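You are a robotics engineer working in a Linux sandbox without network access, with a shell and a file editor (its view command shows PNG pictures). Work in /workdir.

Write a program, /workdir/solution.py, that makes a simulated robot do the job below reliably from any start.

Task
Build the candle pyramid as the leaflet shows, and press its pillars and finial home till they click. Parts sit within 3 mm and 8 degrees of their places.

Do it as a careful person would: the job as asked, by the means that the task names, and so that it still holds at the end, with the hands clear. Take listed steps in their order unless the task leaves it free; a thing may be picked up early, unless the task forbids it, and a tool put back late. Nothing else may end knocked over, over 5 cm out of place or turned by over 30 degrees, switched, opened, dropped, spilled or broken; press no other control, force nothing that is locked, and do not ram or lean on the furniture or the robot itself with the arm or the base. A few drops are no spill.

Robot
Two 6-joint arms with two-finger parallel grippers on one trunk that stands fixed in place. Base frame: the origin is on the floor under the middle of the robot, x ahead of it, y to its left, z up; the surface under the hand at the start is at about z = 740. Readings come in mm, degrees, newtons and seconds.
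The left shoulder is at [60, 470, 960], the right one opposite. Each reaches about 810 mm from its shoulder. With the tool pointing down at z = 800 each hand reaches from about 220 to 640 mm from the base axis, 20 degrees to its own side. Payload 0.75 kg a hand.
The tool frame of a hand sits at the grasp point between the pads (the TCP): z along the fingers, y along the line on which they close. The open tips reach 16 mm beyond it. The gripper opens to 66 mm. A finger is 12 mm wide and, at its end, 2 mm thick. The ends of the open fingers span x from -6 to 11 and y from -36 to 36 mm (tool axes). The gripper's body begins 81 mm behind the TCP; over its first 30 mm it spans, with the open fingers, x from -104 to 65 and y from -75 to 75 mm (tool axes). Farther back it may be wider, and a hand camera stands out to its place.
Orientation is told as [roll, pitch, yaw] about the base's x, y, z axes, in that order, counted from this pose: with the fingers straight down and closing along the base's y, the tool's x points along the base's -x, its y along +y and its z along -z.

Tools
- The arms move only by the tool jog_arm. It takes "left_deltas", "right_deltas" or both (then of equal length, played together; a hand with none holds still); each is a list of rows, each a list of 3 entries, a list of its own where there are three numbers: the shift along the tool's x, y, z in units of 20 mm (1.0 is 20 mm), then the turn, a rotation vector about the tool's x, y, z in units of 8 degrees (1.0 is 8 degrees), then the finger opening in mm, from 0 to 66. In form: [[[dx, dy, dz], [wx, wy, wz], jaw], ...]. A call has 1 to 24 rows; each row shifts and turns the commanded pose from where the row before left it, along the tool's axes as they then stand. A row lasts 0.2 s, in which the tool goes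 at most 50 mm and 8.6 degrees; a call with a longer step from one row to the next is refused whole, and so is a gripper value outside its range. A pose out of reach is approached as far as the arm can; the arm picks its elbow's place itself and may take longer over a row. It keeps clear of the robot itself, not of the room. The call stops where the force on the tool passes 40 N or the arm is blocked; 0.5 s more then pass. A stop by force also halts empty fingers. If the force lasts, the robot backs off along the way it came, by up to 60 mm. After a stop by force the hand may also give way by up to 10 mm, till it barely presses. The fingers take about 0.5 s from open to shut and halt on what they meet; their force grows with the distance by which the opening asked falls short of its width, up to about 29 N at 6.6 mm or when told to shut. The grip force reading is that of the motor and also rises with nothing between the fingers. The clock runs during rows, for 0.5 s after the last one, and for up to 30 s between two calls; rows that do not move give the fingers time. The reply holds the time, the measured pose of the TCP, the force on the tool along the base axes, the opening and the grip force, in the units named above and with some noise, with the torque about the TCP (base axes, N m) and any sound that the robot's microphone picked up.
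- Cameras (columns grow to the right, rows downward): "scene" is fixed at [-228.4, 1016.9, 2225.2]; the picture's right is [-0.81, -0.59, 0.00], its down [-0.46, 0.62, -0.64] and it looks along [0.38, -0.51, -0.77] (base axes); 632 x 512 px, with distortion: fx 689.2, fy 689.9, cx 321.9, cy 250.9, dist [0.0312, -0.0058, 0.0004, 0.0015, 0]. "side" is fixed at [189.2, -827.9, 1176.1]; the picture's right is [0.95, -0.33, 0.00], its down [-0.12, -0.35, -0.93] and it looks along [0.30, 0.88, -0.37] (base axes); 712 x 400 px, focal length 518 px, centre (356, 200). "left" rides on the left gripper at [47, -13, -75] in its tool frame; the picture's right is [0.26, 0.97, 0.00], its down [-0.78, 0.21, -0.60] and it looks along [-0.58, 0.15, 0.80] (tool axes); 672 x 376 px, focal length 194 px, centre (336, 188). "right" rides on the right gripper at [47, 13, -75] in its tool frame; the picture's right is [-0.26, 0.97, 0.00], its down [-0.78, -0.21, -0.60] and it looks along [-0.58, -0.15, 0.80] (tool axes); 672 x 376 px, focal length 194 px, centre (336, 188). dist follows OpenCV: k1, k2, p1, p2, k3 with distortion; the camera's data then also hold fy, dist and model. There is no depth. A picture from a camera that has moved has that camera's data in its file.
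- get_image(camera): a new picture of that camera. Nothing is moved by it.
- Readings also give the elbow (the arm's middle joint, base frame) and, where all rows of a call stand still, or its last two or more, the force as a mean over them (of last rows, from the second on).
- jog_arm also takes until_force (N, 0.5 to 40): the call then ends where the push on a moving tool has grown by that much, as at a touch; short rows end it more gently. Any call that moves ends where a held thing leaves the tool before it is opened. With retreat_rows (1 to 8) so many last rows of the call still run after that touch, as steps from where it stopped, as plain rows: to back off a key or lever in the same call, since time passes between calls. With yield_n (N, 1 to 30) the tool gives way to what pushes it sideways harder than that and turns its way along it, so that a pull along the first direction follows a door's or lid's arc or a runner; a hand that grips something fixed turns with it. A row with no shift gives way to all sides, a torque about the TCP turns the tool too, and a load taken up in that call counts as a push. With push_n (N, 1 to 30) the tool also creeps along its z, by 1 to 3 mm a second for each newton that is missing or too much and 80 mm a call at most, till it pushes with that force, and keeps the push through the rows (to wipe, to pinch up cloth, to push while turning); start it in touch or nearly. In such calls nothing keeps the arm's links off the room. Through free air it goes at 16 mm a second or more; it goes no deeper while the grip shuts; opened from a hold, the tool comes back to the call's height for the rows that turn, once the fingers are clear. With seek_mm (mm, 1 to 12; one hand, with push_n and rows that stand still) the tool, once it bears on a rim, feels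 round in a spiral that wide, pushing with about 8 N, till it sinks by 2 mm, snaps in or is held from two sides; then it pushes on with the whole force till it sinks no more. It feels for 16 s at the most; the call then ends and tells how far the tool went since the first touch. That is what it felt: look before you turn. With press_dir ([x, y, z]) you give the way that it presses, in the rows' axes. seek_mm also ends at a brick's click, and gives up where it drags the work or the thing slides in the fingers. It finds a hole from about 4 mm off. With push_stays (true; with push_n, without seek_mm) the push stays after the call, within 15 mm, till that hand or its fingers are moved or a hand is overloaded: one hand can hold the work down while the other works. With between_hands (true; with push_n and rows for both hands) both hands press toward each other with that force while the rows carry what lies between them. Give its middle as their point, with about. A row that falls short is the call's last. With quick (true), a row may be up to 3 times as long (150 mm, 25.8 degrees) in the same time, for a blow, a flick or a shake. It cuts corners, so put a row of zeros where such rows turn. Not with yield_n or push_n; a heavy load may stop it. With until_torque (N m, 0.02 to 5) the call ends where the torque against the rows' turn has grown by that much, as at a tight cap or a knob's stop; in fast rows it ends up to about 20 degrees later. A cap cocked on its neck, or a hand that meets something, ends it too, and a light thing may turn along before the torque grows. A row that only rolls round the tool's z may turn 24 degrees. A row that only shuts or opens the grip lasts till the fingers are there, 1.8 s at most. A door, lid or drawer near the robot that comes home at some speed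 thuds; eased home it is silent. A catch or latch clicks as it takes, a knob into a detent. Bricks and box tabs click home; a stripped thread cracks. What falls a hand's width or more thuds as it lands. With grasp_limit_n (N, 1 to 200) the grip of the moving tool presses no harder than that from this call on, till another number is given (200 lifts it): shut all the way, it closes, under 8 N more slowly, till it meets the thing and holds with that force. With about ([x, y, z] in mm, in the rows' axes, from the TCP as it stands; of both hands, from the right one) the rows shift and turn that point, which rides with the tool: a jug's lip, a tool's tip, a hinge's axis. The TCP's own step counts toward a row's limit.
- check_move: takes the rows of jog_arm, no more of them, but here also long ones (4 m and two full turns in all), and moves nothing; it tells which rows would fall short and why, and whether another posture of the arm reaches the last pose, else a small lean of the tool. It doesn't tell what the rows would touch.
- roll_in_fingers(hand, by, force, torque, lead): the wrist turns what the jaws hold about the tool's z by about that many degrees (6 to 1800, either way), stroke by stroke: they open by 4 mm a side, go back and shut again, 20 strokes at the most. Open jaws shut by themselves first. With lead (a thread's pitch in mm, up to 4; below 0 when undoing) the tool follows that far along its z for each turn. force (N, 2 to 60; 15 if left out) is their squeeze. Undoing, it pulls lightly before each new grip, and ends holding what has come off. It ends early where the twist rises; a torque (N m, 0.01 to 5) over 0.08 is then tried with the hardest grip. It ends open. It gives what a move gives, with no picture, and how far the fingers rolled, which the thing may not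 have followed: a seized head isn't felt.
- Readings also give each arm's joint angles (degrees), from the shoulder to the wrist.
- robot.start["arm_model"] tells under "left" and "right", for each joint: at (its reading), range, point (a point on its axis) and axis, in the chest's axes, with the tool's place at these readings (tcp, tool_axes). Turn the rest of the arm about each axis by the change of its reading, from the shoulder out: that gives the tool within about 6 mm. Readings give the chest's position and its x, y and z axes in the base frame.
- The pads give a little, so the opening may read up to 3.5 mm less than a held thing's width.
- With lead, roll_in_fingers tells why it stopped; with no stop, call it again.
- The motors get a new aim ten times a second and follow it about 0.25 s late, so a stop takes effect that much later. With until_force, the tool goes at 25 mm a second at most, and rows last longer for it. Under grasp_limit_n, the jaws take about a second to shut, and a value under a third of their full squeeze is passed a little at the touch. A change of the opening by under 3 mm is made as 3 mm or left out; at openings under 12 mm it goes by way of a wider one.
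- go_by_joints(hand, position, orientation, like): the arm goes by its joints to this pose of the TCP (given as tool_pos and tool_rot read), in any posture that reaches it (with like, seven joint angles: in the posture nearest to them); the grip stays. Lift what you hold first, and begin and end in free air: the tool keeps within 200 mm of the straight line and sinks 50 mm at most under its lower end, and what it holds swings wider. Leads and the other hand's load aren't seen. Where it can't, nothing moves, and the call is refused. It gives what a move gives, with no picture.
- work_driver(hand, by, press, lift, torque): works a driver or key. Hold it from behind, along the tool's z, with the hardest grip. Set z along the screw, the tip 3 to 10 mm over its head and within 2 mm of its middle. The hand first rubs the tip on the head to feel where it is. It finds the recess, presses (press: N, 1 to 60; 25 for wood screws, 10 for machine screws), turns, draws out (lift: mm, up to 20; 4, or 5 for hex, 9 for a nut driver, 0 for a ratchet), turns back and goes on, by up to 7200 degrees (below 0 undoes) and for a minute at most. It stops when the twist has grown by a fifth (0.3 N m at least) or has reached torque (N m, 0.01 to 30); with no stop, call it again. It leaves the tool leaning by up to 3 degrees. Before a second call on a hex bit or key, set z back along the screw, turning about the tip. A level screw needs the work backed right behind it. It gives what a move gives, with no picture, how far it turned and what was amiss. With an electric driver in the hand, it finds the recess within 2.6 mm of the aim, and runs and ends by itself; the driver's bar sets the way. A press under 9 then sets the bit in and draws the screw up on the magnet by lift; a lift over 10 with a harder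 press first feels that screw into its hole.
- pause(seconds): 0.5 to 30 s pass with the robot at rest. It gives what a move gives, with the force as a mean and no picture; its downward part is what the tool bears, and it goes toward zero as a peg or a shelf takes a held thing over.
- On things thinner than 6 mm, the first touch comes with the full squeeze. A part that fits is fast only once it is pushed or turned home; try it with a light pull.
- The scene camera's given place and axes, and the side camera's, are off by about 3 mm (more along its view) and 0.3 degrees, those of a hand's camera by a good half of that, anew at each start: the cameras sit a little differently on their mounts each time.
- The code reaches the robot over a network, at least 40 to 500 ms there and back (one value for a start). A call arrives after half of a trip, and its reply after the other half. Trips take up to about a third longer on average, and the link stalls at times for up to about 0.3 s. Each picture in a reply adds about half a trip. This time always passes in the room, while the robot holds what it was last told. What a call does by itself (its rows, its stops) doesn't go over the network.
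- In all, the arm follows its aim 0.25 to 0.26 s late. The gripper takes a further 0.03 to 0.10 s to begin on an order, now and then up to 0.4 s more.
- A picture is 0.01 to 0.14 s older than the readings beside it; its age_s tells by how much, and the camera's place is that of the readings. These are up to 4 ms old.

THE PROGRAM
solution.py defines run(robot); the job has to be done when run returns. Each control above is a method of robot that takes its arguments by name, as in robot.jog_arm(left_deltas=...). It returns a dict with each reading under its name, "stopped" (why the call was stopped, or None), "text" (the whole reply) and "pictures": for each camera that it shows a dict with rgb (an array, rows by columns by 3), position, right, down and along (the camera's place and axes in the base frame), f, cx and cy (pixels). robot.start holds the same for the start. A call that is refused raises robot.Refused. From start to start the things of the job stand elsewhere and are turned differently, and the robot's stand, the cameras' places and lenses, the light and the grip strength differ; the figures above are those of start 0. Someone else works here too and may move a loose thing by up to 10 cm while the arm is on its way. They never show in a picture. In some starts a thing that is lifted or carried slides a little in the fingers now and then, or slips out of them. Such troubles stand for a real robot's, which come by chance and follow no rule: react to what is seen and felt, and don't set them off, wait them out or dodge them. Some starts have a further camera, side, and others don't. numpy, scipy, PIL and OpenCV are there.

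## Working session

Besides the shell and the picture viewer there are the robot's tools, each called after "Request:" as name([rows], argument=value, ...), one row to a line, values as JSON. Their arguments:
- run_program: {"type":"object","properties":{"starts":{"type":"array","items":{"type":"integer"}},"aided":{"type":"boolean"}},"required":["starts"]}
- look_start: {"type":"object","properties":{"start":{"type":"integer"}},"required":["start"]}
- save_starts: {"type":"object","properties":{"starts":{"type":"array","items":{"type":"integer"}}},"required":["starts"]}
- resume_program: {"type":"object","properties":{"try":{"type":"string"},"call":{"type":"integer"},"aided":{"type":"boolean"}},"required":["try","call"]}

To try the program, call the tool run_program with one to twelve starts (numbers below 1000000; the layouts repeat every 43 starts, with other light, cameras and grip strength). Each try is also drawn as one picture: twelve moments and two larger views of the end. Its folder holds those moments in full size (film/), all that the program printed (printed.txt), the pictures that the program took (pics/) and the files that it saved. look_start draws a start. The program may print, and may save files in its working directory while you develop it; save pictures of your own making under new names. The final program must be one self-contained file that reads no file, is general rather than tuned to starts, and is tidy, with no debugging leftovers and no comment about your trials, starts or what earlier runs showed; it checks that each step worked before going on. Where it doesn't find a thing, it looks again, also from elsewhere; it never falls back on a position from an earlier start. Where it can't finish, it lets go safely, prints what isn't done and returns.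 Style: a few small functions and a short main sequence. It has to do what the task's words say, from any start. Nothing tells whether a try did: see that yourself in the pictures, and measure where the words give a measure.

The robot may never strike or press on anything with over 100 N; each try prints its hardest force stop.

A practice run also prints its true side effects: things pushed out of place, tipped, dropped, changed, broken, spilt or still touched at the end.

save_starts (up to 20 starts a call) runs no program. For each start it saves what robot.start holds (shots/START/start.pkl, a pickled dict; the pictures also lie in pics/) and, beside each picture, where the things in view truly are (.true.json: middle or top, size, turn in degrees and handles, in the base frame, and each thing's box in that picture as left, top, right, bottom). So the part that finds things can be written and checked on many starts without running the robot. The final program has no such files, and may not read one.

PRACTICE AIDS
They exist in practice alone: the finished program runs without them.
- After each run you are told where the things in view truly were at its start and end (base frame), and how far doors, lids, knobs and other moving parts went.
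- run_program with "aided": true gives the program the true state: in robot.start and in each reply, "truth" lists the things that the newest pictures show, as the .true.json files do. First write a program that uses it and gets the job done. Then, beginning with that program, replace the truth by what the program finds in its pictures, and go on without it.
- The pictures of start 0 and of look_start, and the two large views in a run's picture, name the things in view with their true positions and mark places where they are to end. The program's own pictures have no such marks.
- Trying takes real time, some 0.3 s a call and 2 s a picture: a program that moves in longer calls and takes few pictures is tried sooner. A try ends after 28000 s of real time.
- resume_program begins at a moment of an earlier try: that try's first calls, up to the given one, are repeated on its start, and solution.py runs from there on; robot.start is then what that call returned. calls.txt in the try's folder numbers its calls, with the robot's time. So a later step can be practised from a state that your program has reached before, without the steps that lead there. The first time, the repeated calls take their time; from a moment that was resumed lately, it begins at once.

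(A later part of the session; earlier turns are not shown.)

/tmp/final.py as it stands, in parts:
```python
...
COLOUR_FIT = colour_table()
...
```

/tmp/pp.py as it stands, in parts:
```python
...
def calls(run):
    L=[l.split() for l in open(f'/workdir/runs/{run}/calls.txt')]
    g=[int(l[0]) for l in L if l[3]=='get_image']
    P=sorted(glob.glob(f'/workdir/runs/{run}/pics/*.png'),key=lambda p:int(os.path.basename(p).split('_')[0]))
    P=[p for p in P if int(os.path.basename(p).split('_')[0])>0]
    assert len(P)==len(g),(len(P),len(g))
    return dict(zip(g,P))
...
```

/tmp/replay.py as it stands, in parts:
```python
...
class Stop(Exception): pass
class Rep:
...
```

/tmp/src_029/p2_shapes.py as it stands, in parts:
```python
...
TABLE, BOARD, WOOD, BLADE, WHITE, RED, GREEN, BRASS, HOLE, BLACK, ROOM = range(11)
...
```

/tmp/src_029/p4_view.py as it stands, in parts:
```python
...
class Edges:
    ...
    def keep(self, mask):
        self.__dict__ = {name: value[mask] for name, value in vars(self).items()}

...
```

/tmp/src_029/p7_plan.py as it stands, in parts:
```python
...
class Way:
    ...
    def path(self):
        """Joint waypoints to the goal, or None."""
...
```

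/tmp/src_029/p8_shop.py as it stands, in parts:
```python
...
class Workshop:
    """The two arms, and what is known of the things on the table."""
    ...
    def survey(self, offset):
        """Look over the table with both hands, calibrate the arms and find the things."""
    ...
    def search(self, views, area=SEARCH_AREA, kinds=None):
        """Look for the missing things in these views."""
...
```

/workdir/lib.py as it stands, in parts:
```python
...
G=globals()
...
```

View /workdir/v/a.png

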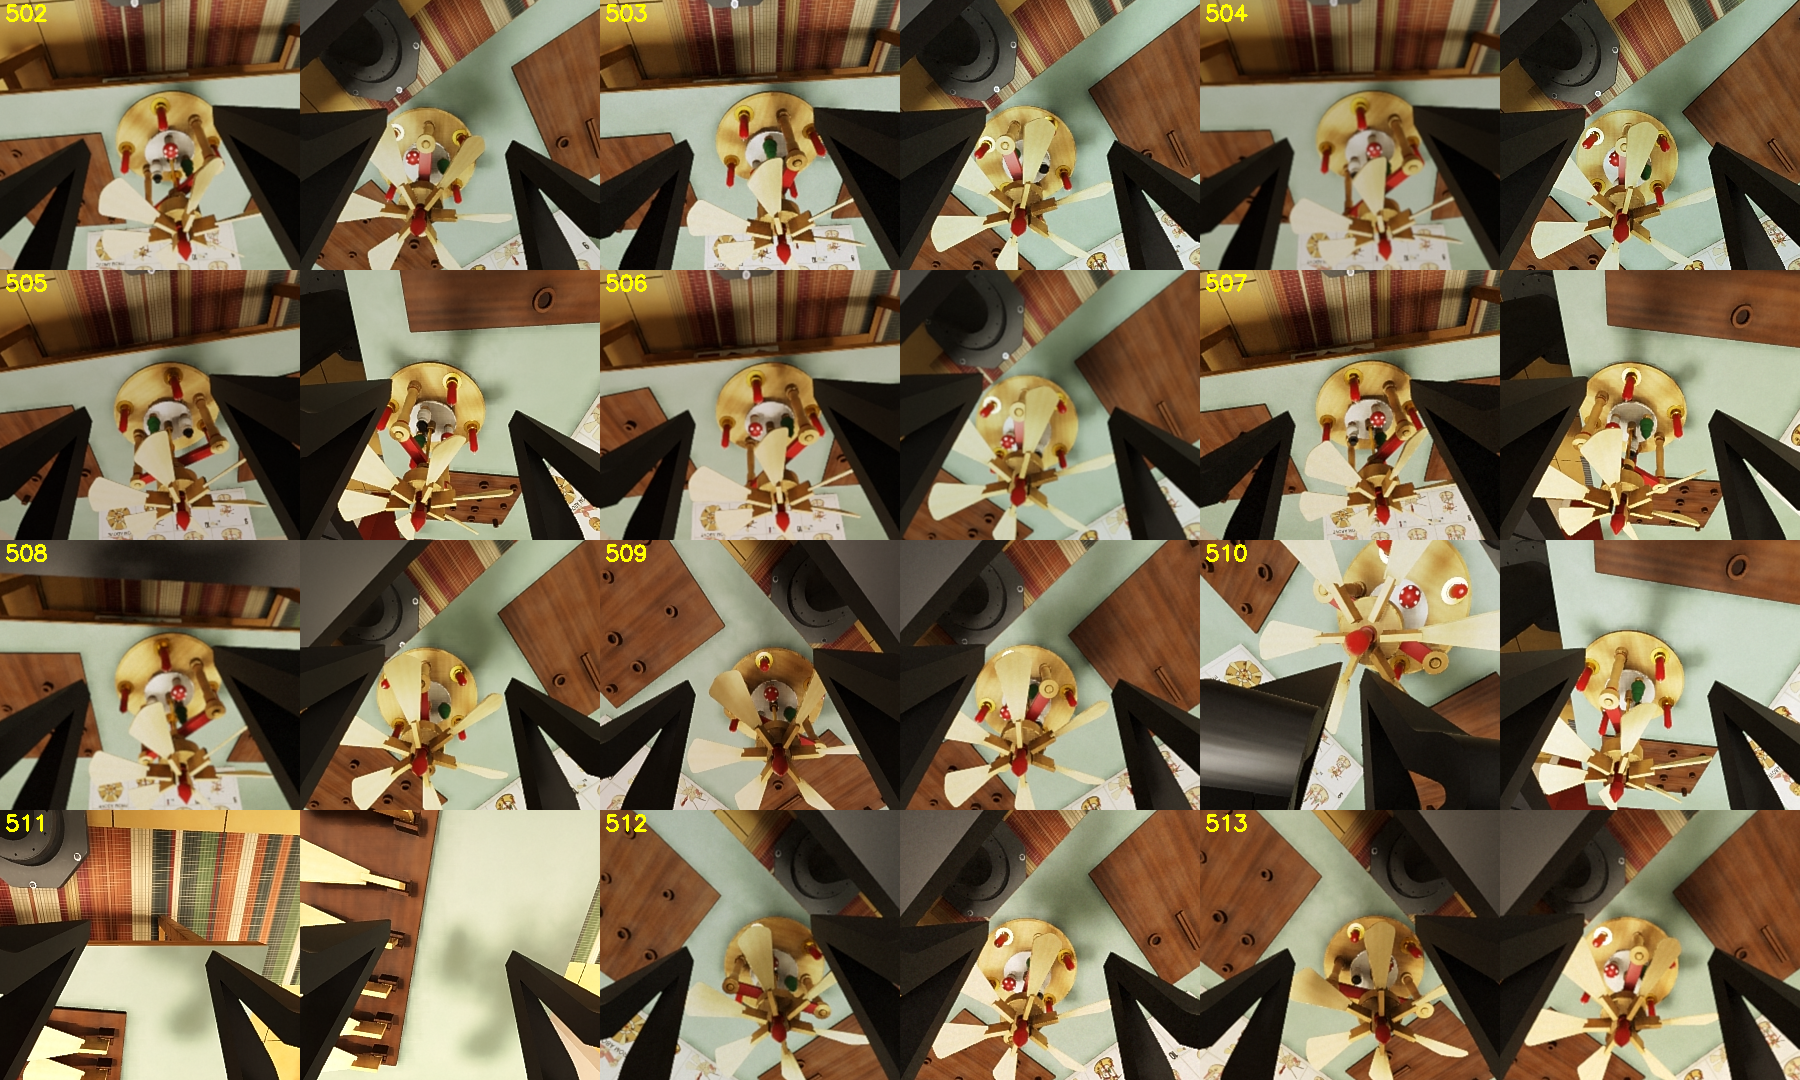

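```bash
cd /workdir; export OMP_NUM_THREADS=1 OPENBLAS_NUM_THREADS=1; (time timeout 200 python3 /tmp/replay.py 029_start511 60) 2>&1 | cut -c1-200 | grep -v "twin" | head -90; python3 /tmp/pp.py 029_start511 1 30 0.8 3
```

```text
25 right board [0.72, 0.65, 0.72, 0.62, 0.61, 0.59]
25 left board [0.68, 0.64, 0.68, 0.68, 0.72, 0.64]
25 found base [564. -41. 756.] [-0. -0.  1.]
25 link [-12.12 -11.08  -0.93]
25 stand 0.7 [ 0.47  0.21 -0.95 -0.55  1.39 -0.06]
25 stand 0.63 [-0.04  0.22 -0.99 -1.04  1.79  0.11]
25 stand 0.59 [-0.26  0.33 -0.91 -1.08  1.66  0.16]
25 stand 0.58 [-0.07  0.53 -1.15 -0.48  1.06  0.06]
25 stand 0.61 [-0.09  0.58 -0.78 -0.54  1.12  0.01]
25 stand 0.4 [-0.2   0.99 -0.87  0.31  1.39 -0.42]
25 found turntable [ 405. -250.  768.] [0.   0.01 1.  ]
25 found hub [378. 145. 763.] [-0.02 -0.    1.  ]
25 found vane None None
25 found fir [ 369. -375.  776.] [0.01 0.01 1.  ]
25 found toadstool [ 364. -572.  750.] [0.98 0.02 0.2 ]
25 found snowman [ 452. -346.  774.] [0. 0. 1.]
25 found finial [474. 231. 757.] [1.   0.03 0.02]
stop (61, 'jog_arm', 'jog_arm')

real	0m38.733s
user	0m35.500s
sys	0m0.711s
3 003_right.png [ 334. -151. 1026.] [ 0.46 -0.04 -0.89]
5 005_right.png [ 283. -178. 1018.] [ 0.57  0.15 -0.81]
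7 008_right.png [ 487. -237. 1031.] [ 0.14  0.04 -0.99]
9 010_right.png [ 544. -452. 1035.] [ 0.08  0.29 -0.95]
11 012_right.png [ 373. -645.  993.] [ 0.15  0.86 -0.49]
13 015_right.png [ 267. -624.  957.] [ 0.56  0.83 -0.08]
15 017_left.png [ 333.  151. 1026.] [ 0.45  0.03 -0.89]
17 019_left.png [ 282.  177. 1017.] [ 0.57 -0.15 -0.81]
19 022_left.png [ 488.  239. 1033.] [ 0.15 -0.04 -0.99]
21 024_left.png [ 540.  454. 1037.] [ 0.08 -0.29 -0.95]
23 026_left.png [372. 644. 994.] [ 0.15 -0.86 -0.49]
25 029_left.png [267. 623. 957.] [ 0.56 -0.83 -0.07]
27 032_right.png [ 180. -284.  984.] [ 0.48 -0.48 -0.74]
29 034_right.png [ 222. -418.  992.] [ 0.39 -0.1  -0.91]
```

```bash
cd /workdir; sed -n 255,410p src/p8*.py; grep -n "def find_things" -A25 src/p9_skills.py; grep -n "^SEARCH_AREA\|^GOOD_FIT\|^CELL" src/*.py
```

```text
            other.opening = 66
            self.go(other, stops[k])
        return self.look(other)

    def look_again(self, body):
        """Look from several sides where a thing last was; if it isn't clearly there, search the table round there."""
        x, y = np.clip(body.middle[:2], (280, -520), (620, 520))
        root, views = body.lineage()[-1], []
        for view in self.look_at(np.array([x, y, TABLE_Z if body in self.missing else body.middle[2]]), 200):
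            views.append(view)
            count, share = view.scores.get(body, (0, 0))
            if count >= SEEN and (body.parent or body.kind in SUPPORTS or share > 0.5) and self.track(view, body):
                return
        if views and (not body.parent or any(pooled(view.scores, [body])[0] >= SEEN for view in views)):
            self.lose(body if any(pooled(view.scores, self.family(root))[1] > 0.2 for view in views) else root)
            self.search(views, (x - 200, x + 200, y - 200, y + 200))

    def find_missing(self):
        """Search all over the table for the missing things; returns whether none is left missing."""
        for distance in (200, 140):
            if self.missing:
                spots = [(x, y, TABLE_Z) for y in (-400, -150, 150, 400) for x in (350, 560)]
                self.search([view for spot in spots for view in self.look_at(np.array(spot), distance)])
        return not self.missing

    def survey(self, offset):
        """Look over the table with both hands, calibrate the arms and find the things."""
        self.things = [Body(kind, np.eye(4)) for kind in LOOSE_KINDS]
        self.missing = list(self.things)
        left = self.arms[1]
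        left.follow([left.joints_for(own_side(left, 330, 260, 1000, -30, 0))])
        views = []
        for arm in self.arms:
            shots = []
            for stop in SURVEY:
                arm.follow([arm.joints_for(own_side(arm, *np.add(stop, offset)))])
                shots.append((arm.picture(), arm.q))
            arm.gain = table_gain([picture for picture, _ in shots])
            views += [arm.view(*shot) for shot in shots]
        for arm in self.arms:
            self.find_board(arm, [view for view in views if view.arm is arm])
        self.outline = Sweep(self.placed(views), self.bodies, (100, 900, -900, 900), 1).table_outline()
        self.link_arms(*([view for view in views if view.arm is arm] for arm in self.arms))
        for view in views[::-1]:
            self.refit(view, self.family(self.one(self.other(view.arm).side + " board")))
        self.find_leaflet(self.placed(views))
        self.find_standing_vanes(views)
        self.search(views)

    def refit(self, view, wanted):
        """Correct the belief by an earlier view."""
        now = view.arm.q
        view.arm.assume(view.q)
        scores = self.fit(view, wanted)
        view.arm.assume(now)
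        return scores

    @staticmethod
    def placed(views):
        return [view.arm.place(view) for view in views]

    def find_board(self, arm, views):
        """Find the board on an arm's side, and calibrate the arm on it."""
        kind = arm.side + " board"
        area = (200, 780, 0, 640) if arm.side == "left" else (200, 780, -660, 0)
        board = Body(kind, np.eye(4))
        for body in [board] + [Body(part, at, board) for part, at in ON_STANDS[kind]]:
            self.settle(body, body.parent, body.T, (0.4, 0.4, 0.1, 0.7, 0.7, 0.5))
        saved = self.belief.save()
        for T in Sweep(views, [], area, 3).guesses(kind, 4):
            self.belief.restore(saved)
            self.settle(board, None, T, np.multiply(FLAT, (2, 2, 1, 1, 1, 1.7)))
            scores = [pooled(self.refit(view, self.family(board) + arm.fingers), self.family(board)) for view in views]
            log(kind, [round(share, 2) for _, share in scores])  #dev
            if np.median([share for _, share in scores]) > 0.33:
                return
        self.belief.restore(saved)
        raise Trouble(f"the {kind} isn't in sight")

    def link_arms(self, right_views, left_views):
        """Find the base with each arm, and bring the two arms into line by it."""
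        base, board, others = self.one("base"), self.one("right board"), self.bodies
        self.search(left_views, (200, 800, -300, 340), ["base"])
        if base in self.missing:
            return
        for view in left_views[::-1]:
            self.refit(view, [base])
        x, y, _ = base.middle
        sweep = Sweep(self.placed(right_views), others, (x - 170, x + 170, y - 170, y + 170))
        sweep.allowed = np.linalg.norm(sweep.xy - (x, y), axis=-1) < 55
        if found := sweep.locate(base, right_views, others):
            on_board = apply(inverse(board.T), found.middle)
            log("link", found.middle - base.middle)  #dev
            for k in (0, 1):
                row = self.belief.sensitivity(base, base.middle) - self.belief.sensitivity(board, base.middle)
                self.belief.measure(row[k], (apply(board.T, on_board) - base.middle)[k], 3)
        for view in right_views[::-1]:
            self.refit(view, [base])

    def find_leaflet(self, views):
        guess = Sweep(views, self.bodies, (520, 920, -350, 400)).guesses("leaflet", 1)[0]
        guesses = [shift(x, 0, LEAFLET_FOOT) @ laid_flat(guess) @ turn("z", share * bearing(guess[:3, 0]))
                   for x in (0, -15, -30) for share in (0, -1)]
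        self.things.append(best_fit("leaflet", guesses, views, self.bodies)[0])

    def find_standing_vanes(self, views):
        board = self.one("left board")
        for vane, stand in zip(self.all("vane"), VANE_STANDS):
            found, score = best_fit("vane", [board.T @ stand], views, self.bodies)
            log("stand", round(score, 2), step_between(np.eye(4), inverse(board.T @ stand) @ found.T))  #dev
            if score > GOOD_FIT and np.abs(step_between(board.T @ stand, found.T)).max() < 8:
                self.settle(vane, board, board.T @ stand, (1, 0.5, 1.2, 2, 2, 2))

    def on_table(self, xy, margin):
        """Whether places lie on the table, in front of the leaflet."""
        free = depth_inside(self.outline, xy) > margin
        for leaflet in self.all("leaflet"):
            x, y = np.moveaxis((xy - leaflet.T[:2, 3]) @ leaflet.T[:2, :2], -1, 0)
            free &= (x < -margin) | (np.abs(y) > 215 + margin)
        return free

    def fall_risk(self, xy):
        """The cost of places over which a part that slips out might leave the table or hit the pyramid."""
        from_pyramid = np.linalg.norm(xy - self.one("base").T[:2, 3], axis=-1)
        return np.maximum(100 - depth_inside(self.outline, xy), 0) / 22 + np.maximum(150 - from_pyramid, 0) / 40

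    def search(self, views, area=SEARCH_AREA, kinds=None):
        """Look for the missing things in these views."""
        sweep = Sweep(self.placed(views), self.bodies, area)
        for body in [body for body in self.missing if kinds is None or body.kind in kinds]:
            sweep.allowed = self.on_table(sweep.xy, 80 if body.kind == "base" else 0)
            found = sweep.locate(body, views, self.bodies)
            log("found", body.kind, found and found.middle.round(), found and found.T[2, :3].round(2))  #dev
            if found and body.kind in SUPPORTS:
                flipped = found.T[:3, 0] @ body.T[:3, 0] < 0
                self.settle(body, None, laid_flat(found.T) @ turn("z", 180 * flipped), FLAT)
                self.let_spin(body)
            elif found:
                self.settle(body, None, found.T, ROUGHLY, shift(*found.middle))


787:def find_things(shop):
788-    """Survey the table, if need be again from elsewhere; returns whether that worked."""
789-    for offset in ((0, 0, 0, 0, 0), (-20, 30, 30, 10, 5)):
790-        with contextlib.suppress(Trouble):
791-            shop.survey(offset)
792-            return shop.find_missing()
793-    return False
794-
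795-
796-def run(robot):
797-    shop = Workshop(robot)
798-    undone = build(shop) or mend(shop) if find_things(shop) else "finding all the parts"
799-    clear_hands(shop)
800-    print(f"Not done: {undone}, and what comes after." if undone else "The pyramid is built.")
src/p6_fit.py:102:CELL, LEVEL = 4.0, 7.0
src/p6_fit.py:103:SEARCH_AREA = (200, 740, -660, 640)
src/p6_fit.py:114:GOOD_FIT = 0.45
```

View /workdir/v/a.png

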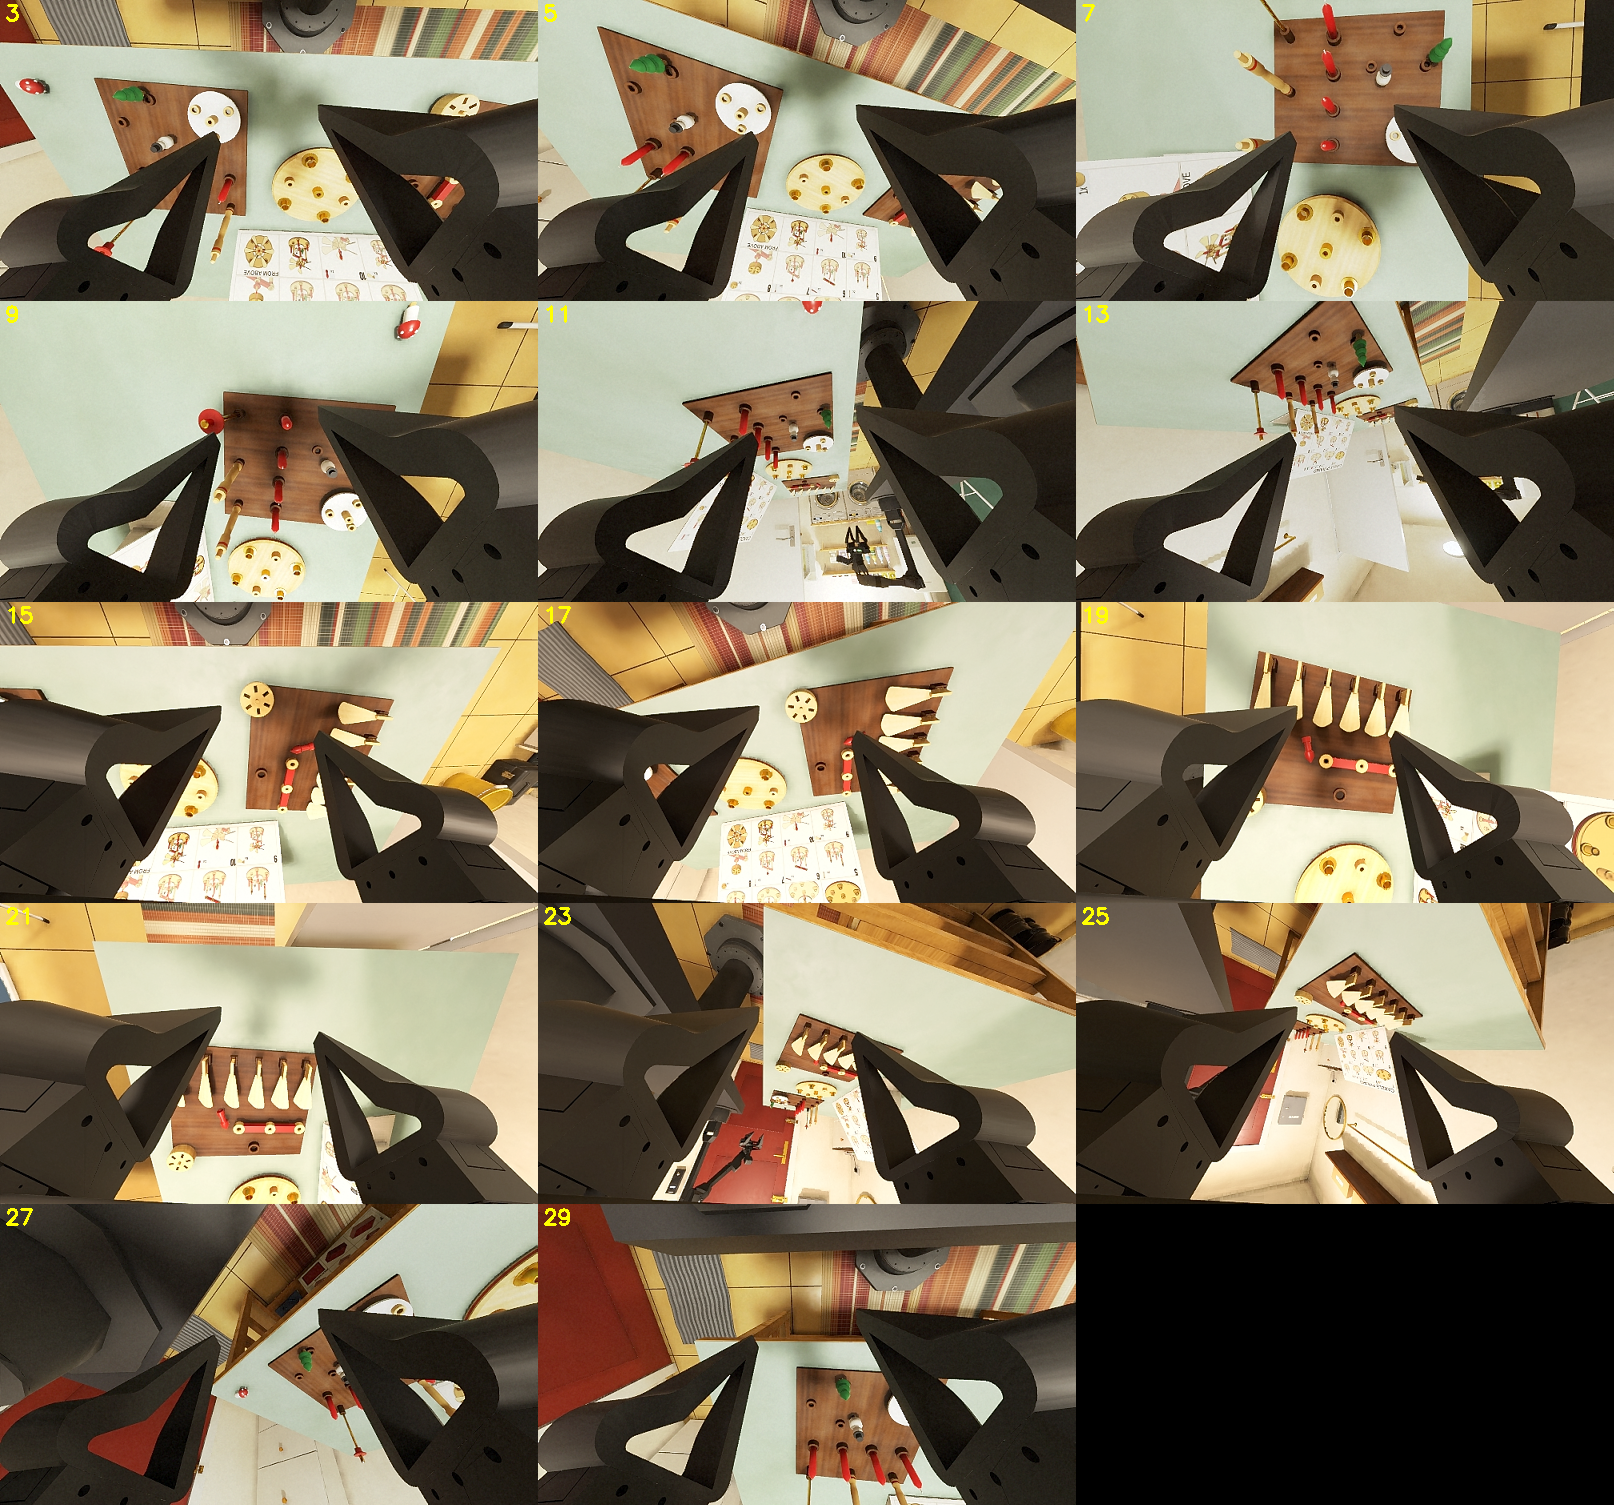

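```bash
cd /workdir; ls -l --time-style=full-iso runs/029_start5*/printed.txt | awk '{print $7,$9}'; python3 - <<'E'
import glob,re,numpy as np
rows=[]
for f in sorted(glob.glob('/workdir/runs/02*/out.txt')+glob.glob('/workdir/runs/01[5-9]*/out.txt')):
    k=0
    for l in open(f):
        m=re.search(r'\] stand ([\d.\-]+) \[([^\]]*)\]',l)
        if m:
            rows.append((float(m[1]),np.abs(np.array(m[2].split(),float)).max(),f.split('/')[3],k));k+=1
print(len(rows))
import collections
print(sorted(collections.Counter((round(r[0]*20)/20, r[1]<8) for r in rows).items()))
for r in sorted(rows):
    if 0.12<r[0]<0.52: print(r)
E
sed -n 1,139p src/p6_fit.py | grep -n "def fit_alone" -A25; grep -n "VANE_STANDS" src/*.py
```

```text
02:46:08.964971291 runs/029_start502/printed.txt
02:36:32.632997173 runs/029_start503/printed.txt
02:53:03.877342060 runs/029_start504/printed.txt
03:09:33.888908197 runs/029_start505/printed.txt
02:53:13.187393776 runs/029_start506/printed.txt
03:16:29.837169508 runs/029_start507/printed.txt
02:38:51.425463009 runs/029_start508/printed.txt
02:39:42.384988652 runs/029_start509/printed.txt
02:43:56.569914408 runs/029_start510/printed.txt
01:34:57.113789140 runs/029_start511/printed.txt
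02:39:19.492989680 runs/029_start512/printed.txt
03:08:46.540910324 runs/029_start513/printed.txt
648
[((0.0, np.False_), 85), ((0.0, np.True_), 37), ((0.1, np.False_), 1), ((0.15, np.False_), 5), ((0.2, np.False_), 3), ((0.7, np.True_), 21), ((0.75, np.True_), 243), ((0.8, np.True_), 252), ((0.85, np.True_), 1)]
(0.15, np.float64(15.61), '019_start396', 4)
(0.15, np.float64(17.69), '020_start439', 4)
(0.16, np.float64(17.64), '018_start9', 4)
(0.17, np.float64(18.54), '027_start482', 4)
(0.17, np.float64(24.36), '020_start437', 0)
(0.18, np.float64(17.14), '016_start9', 4)
(0.18, np.float64(27.6), '027_start480', 0)
(0.19, np.float64(12.69), '017_start22', 3)
82:def fit_alone(body, views, others, sigmas=(3.0, 1.6, 0.9)):
83-    """Fit one body to several views whose poses are taken as true; returns the share of edges borne out."""
84-    prior = np.diag(1 / np.array([3, 3, 1.5, 5, 5, 7]) ** 2)
85-    for sigma in sigmas:
86-        edges = [(Edges(view, [body] + others + view.hand, [0]), view) for view in views]
87-        parts = [(*e.evidence(view), e.jacobian(view, body.middle)) for e, view in edges if len(e.uv)]
88-        if not parts:
89-            return 0.0
90-        offset, strength, J = (np.concatenate(column) for column in zip(*parts))
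91-        step = np.zeros(6)
92-        for width in np.geomspace(sigma, max(sigma / 2, 0.7), 5):
93-            miss, trust = soft_match(offset, strength, J @ step, width)
94-            step += np.linalg.solve((J.T * trust) @ J + prior, (J.T * trust) @ miss - prior @ step)
95-        body.local = nudged(body.local @ shift(*body.shape.middle), step) @ shift(*-body.shape.middle)
96-    return trust.sum() / (len(trust) + 10)
97-
98-
99-# ---------------------------------------------------------------- searching the table
100-
101-SUPPORTS = {"left board": 8.0, "right board": 8.0, "base": DISC}
102-CELL, LEVEL = 4.0, 7.0
103-SEARCH_AREA = (200, 740, -660, 640)
104-RESTS = {
105-    "base": [UP], "left board": [UP], "right board": [UP], "leaflet": [UP],
106-    "turntable": [UP, (0.38, 0, 0.92)], "hub": [UP, (0.25, 0, 0.97)], "yoke": [UP],
107-    "fir": [UP, (1, 0, -0.14)], "toadstool": [UP, (1, 0, 0.21)], "snowman": [UP, (1, 0, -0.1)],
src/p8_shop.py:362:        for vane, stand in zip(self.all("vane"), VANE_STANDS):
```

```bash
cd /workdir; export OMP_NUM_THREADS=1 OPENBLAS_NUM_THREADS=1; grep -n "def table_gain" -B45 -A25 src/*.py | cut -d- -f3- | cut -c1-170 | head -130; grep -n "class View" -A45 src/*.py | cut -d- -f3- | cut -c1-170 | head -70; grep -n "def evidence" -A28 src/p6_fit.py src/p5*.py | cut -d- -f3-
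```

```text
# ---------------------------------------------------------------- pictures

SAMPLE_GAP = 2.5
LIT_TABLE = np.array([175, 185, 162])
TABLE_MIDDLE, TABLE_REACH = (510, 0), (280, 660)
SEARCH = np.arange(-8.0, 8.1, 0.5)


def colour_features(rgb):
    r, g, b = np.moveaxis(np.log(rgb + 10.0), -1, 0)
    return np.stack([(r + g + b) / 3, r - g, b - g], -1)


def colour_table():
    """For 64 levels of red, green and blue: how well each colour class explains them (0 to 1)."""
    features = colour_features(np.moveaxis(np.mgrid[2:256:4, 2:256:4, 2:256:4], 0, -1).reshape(-1, 3))
    fit = np.zeros((len(features), BLACK + 1), np.float32)
    for colour, mean, root in COLOURS:
        z = (features - mean) @ np.array(root)
        fit[:, colour] += abs(np.linalg.det(root)) * (1 + (z * z).sum(1) / 6) ** -4.5
    return (fit / (fit.max(1, keepdims=True) + 0.01)) ** 0.7


def lenient_table():
    """The colour table for the two sides of an edge: wood may shine, and holes and the room may have any colour."""
    fit = np.c_[COLOUR_FIT, np.full(len(COLOUR_FIT), 0.55, np.float32)]
    fit[:, HOLE] = np.maximum(fit[:, HOLE], 0.5)
    for colour, like, share in ((BLADE, WHITE, 0.6), (WOOD, BLADE, 0.7), (ROOM, TABLE, 1)):
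        fit[:, colour] = np.maximum(fit[:, colour], share * fit[:, like])
    return fit


src/p4_view.py:33:def table_gain(pictures):
    """The colour gain that gives the lit table, which fills most of the work area, its usual colour."""
    spots, samples = np.mgrid[280:680:6, -600:600:6, TABLE_Z:TABLE_Z + 1].reshape(3, -1).T, []
    for view in map(View, pictures):
        uv = view.project(spots)
        u, v = uv[view.inside(uv) & (np.linalg.norm(spots - view.T[:3, 3], axis=1) < 450)].astype(int).T
        samples.append(view.rgb[v, u])
    rgb = np.vstack(samples)
    rgb = rgb[colour_features(rgb)[:, 0] > 4.5]
    chroma = colour_features(rgb)[:, 1:]
    table = rgb[np.linalg.norm(chroma - np.median(chroma, 0), axis=1) < 0.08]
    low, high = np.percentile(table.sum(1), (50, 85))
    return LIT_TABLE / np.median(table[(table.sum(1) >= low) & (table.sum(1) <= high)], 0)


def camera_pose(picture):
    axes = np.array([picture[k] for k in ("right", "down", "along")]).T
    return pose(picture["position"], Rotation.from_matrix(axes).as_matrix())


class View:
    """One picture of a hand camera, and the camera's pose."""

    def __init__(self, picture, gain=1.0):
        self.rgb = picture["rgb"].astype(np.float32) * np.float32(gain)
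        self.f, self.centre = picture["f"], np.array([picture["cx"], picture["cy"]]) - PIXEL_OFFSET
src/p4_view.py:53:class View:
    """One picture of a hand camera, and the camera's pose."""

    def __init__(self, picture, gain=1.0):
        self.rgb = picture["rgb"].astype(np.float32) * np.float32(gain)
        self.f, self.centre = picture["f"], np.array([picture["cx"], picture["cy"]]) - PIXEL_OFFSET
        self.size = np.array(self.rgb.shape[1::-1])
        self.T = camera_pose(picture)
        level = np.minimum(cv2.GaussianBlur(self.rgb, (0, 0), 0.6), 255).astype(np.int32) // 4
        self.code = (level[..., 0] * 64 + level[..., 1]) * 64 + level[..., 2]

    def pixels(self, points):
        """Pixels of points in the camera's frame."""
        return self.centre + self.f * points[..., :2] / np.maximum(points[..., 2:], 1.0)

    def project(self, points):
        return self.pixels(apply(inverse(self.T), points))

    def rays(self, uv):
        return np.c_[(uv - self.centre) / self.f, np.ones(len(uv))] @ self.T[:3, :3].T

    def inside(self, uv, margin=2):
        return ((uv > margin) & (uv < self.size - 1 - margin)).all(-1)

    def agreement(self, uv, colour, lenient=False):
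        """How well the pixels at uv show these colours (0 to 1)."""
        u, v = (np.clip(uv[..., k] + 0.5, 0, self.size[k] - 1).astype(int) for k in (0, 1))
        return (LENIENT_FIT if lenient else COLOUR_FIT)[self.code[v, u], colour]

    def cast(self, uv, bodies):
        """What the model shows at these pixels: depth, body index (-1: none), colour and normal."""
        rays = self.rays(uv)
        depth = np.where(rays[:, 2] < -0.01, (TABLE_Z - 0.3 - self.T[2, 3]) / np.minimum(rays[:, 2], -0.01), 1e5)
        owner, colour, normal = np.full(len(uv), -1), np.full(len(uv), TABLE), np.tile(UP, (len(uv), 1))
        for i, body in enumerate(bodies):
            corners = apply(inverse(self.T) @ body.T, body.shape.corners)
            box = self.pixels(corners)
            low, high = box.min(1), box.max(1)
            behind = corners[..., 2].min(1) < 1
            low[behind], high[behind] = -1e9, 1e9
            near = np.flatnonzero(((uv > low.min(0)) & (uv < high.max(0))).all(1))
            if not len(near):
                continue
            origin, local = apply(inverse(body.T), self.T[:3, 3]), rays[near] @ body.T[:3, :3]
            u, v = uv[near].T
            within = (u > low[:, :1]) & (u < high[:, :1]) & (v > low[:, 1:]) & (v < high[:, 1:])
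```

```bash
cd /workdir; export OMP_NUM_THREADS=1 OPENBLAS_NUM_THREADS=1; cat > /tmp/t105.py <<'E'
from replay import *
R=Rep('029_start511',26);lib.G['log']=lambda *a:None
shop=R.shop=Workshop(R);keep={}
orig=Workshop.find_standing_vanes
def f(self,views): keep['v']=views; orig(self,views); raise Stop()
Workshop.find_standing_vanes=f
try: shop.survey((0,0,0,0,0))
except Stop: pass
print([a.gain for a in shop.arms])
views=[v for v in keep['v'] if v.arm.side=='left']
pal=np.array([(0,160,160),(40,60,110),(60,200,230),(200,230,255),(0,120,200),(0,0,220),(255,255,255),(0,160,0),(20,20,20),(128,128,128),(200,0,200),(90,90,0)],np.uint8)
ims=[]
for v,n in zip(views,(15,17,19,21,23,25)):
    lab=COLOUR_FIT[v.code.ravel()].argmax(1).reshape(v.code.shape)
    ims.append(np.hstack([cv2.imread(R.C[n]),pal[lab]]))
cv2.imwrite('/workdir/v/a.png',np.vstack(ims[:5]))
print(TABLE,WOOD,BLADE,BLACK)
E
cd /tmp; python3 t105.py
```

```text
[array([0.88, 0.89, 0.87]), array([0.77, 0.83, 0.83])]
0 2 3 9
```

View /workdir/v/a.png

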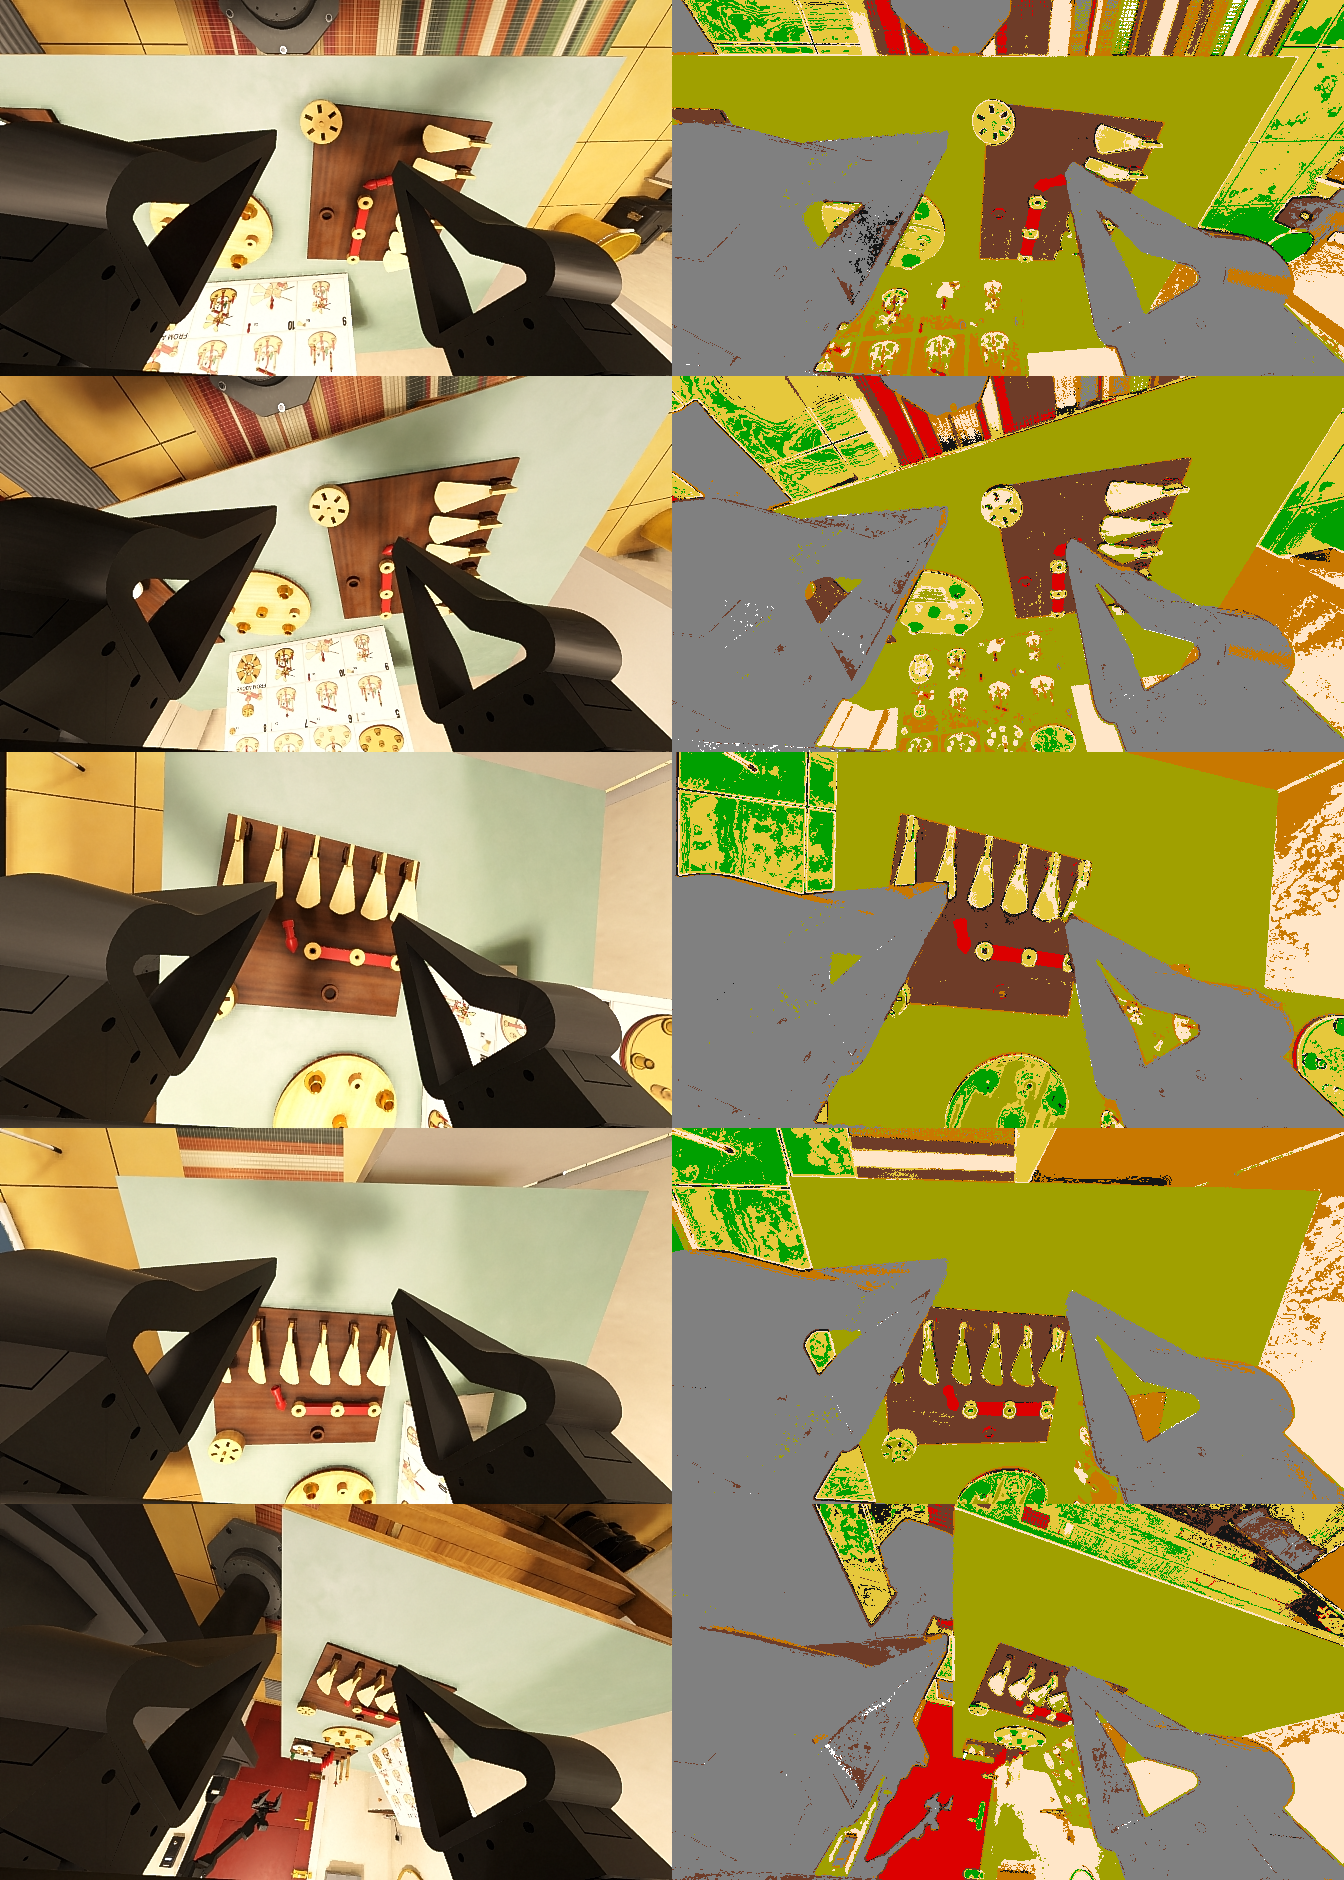

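```bash
cd /workdir; export OMP_NUM_THREADS=1 OPENBLAS_NUM_THREADS=1; grep -n "^COLOURS" -A22 src/*.py | cut -d- -f3- | cut -c1-110; grep -n "^TABLE, " src/*.py; python3 - <<'E'
import cv2,numpy as np,glob,sys
sys.path.insert(0,'/tmp');sys.path.insert(0,'/workdir')
from replay import *
C=calls('029_start511')
im=cv2.imread(C[21])[...,::-1]
for p in ((256,235),(291,238),(322,238),(352,238),(380,238),(420,240),(300,350),(180,250),(226,322),(320,365),(340,368),(450,290)): print(p,im[p[1]-1:p[1]+2,p[0]-1:p[0]+2].reshape(-1,3).mean(0).round())
im=cv2.imread(C[19])[...,::-1]
for p in ((236,120),(310,140),(343,145),(375,150),(402,150),(330,255),(420,300),(250,300),(330,330),(360,355)): print(p,im[p[1]-1:p[1]+2,p[0]-1:p[0]+2].reshape(-1,3).mean(0).round())
out=[]
for d in sorted(glob.glob('/workdir/runs/02[789]_start*')):
    for h in ('left','right'):
        fs=sorted(glob.glob(d+f'/pics/0[0-2]*_{h}.png'))[1:5]
        ims=np.array([cv2.imread(f)[...,::-1] for f in fs])
        out.append((round(100*(ims.max(-1)>=253).mean(),2),d[-3:],h,(100*(ims>=253).mean((0,1,2))).round(1)))
for o in sorted(out,key=lambda o:-o[0])[:14]: print(o)
print(np.median([o[0] for o in out]))
E
```

```text
src/p2_shapes.py:3:TABLE, BOARD, WOOD, BLADE, WHITE, RED, GREEN, BRASS, HOLE, BLACK, ROOM = range(11)
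(256, 235) [255. 254. 199.]
(291, 238) [255. 255. 202.]
(322, 238) [255. 255. 205.]
(352, 238) [255. 255. 208.]
(380, 238) [255. 255. 204.]
(420, 240) [52. 43. 35.]
(300, 350) [182. 167. 133.]
(180, 250) [24. 18. 13.]
(226, 322) [246. 239. 155.]
(320, 365) [255. 254. 169.]
(340, 368) [254. 252. 159.]
(450, 290) [50. 42. 32.]
(236, 120) [241. 204. 118.]
(310, 140) [252. 218. 134.]
(343, 145) [255. 231. 154.]
(375, 150) [255. 235. 160.]
(402, 150) [254. 246. 191.]
(330, 255) [138.  81.  49.]
(420, 300) [30. 26. 18.]
(250, 300) [250. 246. 217.]
(330, 330) [255. 255. 181.]
(360, 355) [254. 254. 186.]
(8.15, '511', 'left', array([8.1, 4.2, 0.1]))
(6.85, '499', 'left', array([6.8, 3.7, 0.5]))
(2.69, '489', 'right', array([2.7, 0.3, 0. ]))
(2.26, '513', 'right', array([2.3, 0. , 0. ]))
(1.27, '488', 'right', array([1.1, 0.8, 0.8]))
(1.06, '481', 'right', array([1. , 0.3, 0. ]))
(0.91, '507', 'left', array([0.9, 0.1, 0. ]))
(0.86, '511', 'right', array([0.8, 0.3, 0.1]))
(0.78, '510', 'right', array([0.8, 0.2, 0. ]))
(0.67, '494', 'left', array([0.7, 0.1, 0. ]))
(0.46, '498', 'left', array([0.5, 0. , 0. ]))
(0.23, '513', 'left', array([0.2, 0. , 0. ]))
(0.22, '496', 'left', array([0.2, 0.1, 0. ]))
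(0.22, '501', 'left', array([0.2, 0. , 0. ]))
0.02
```

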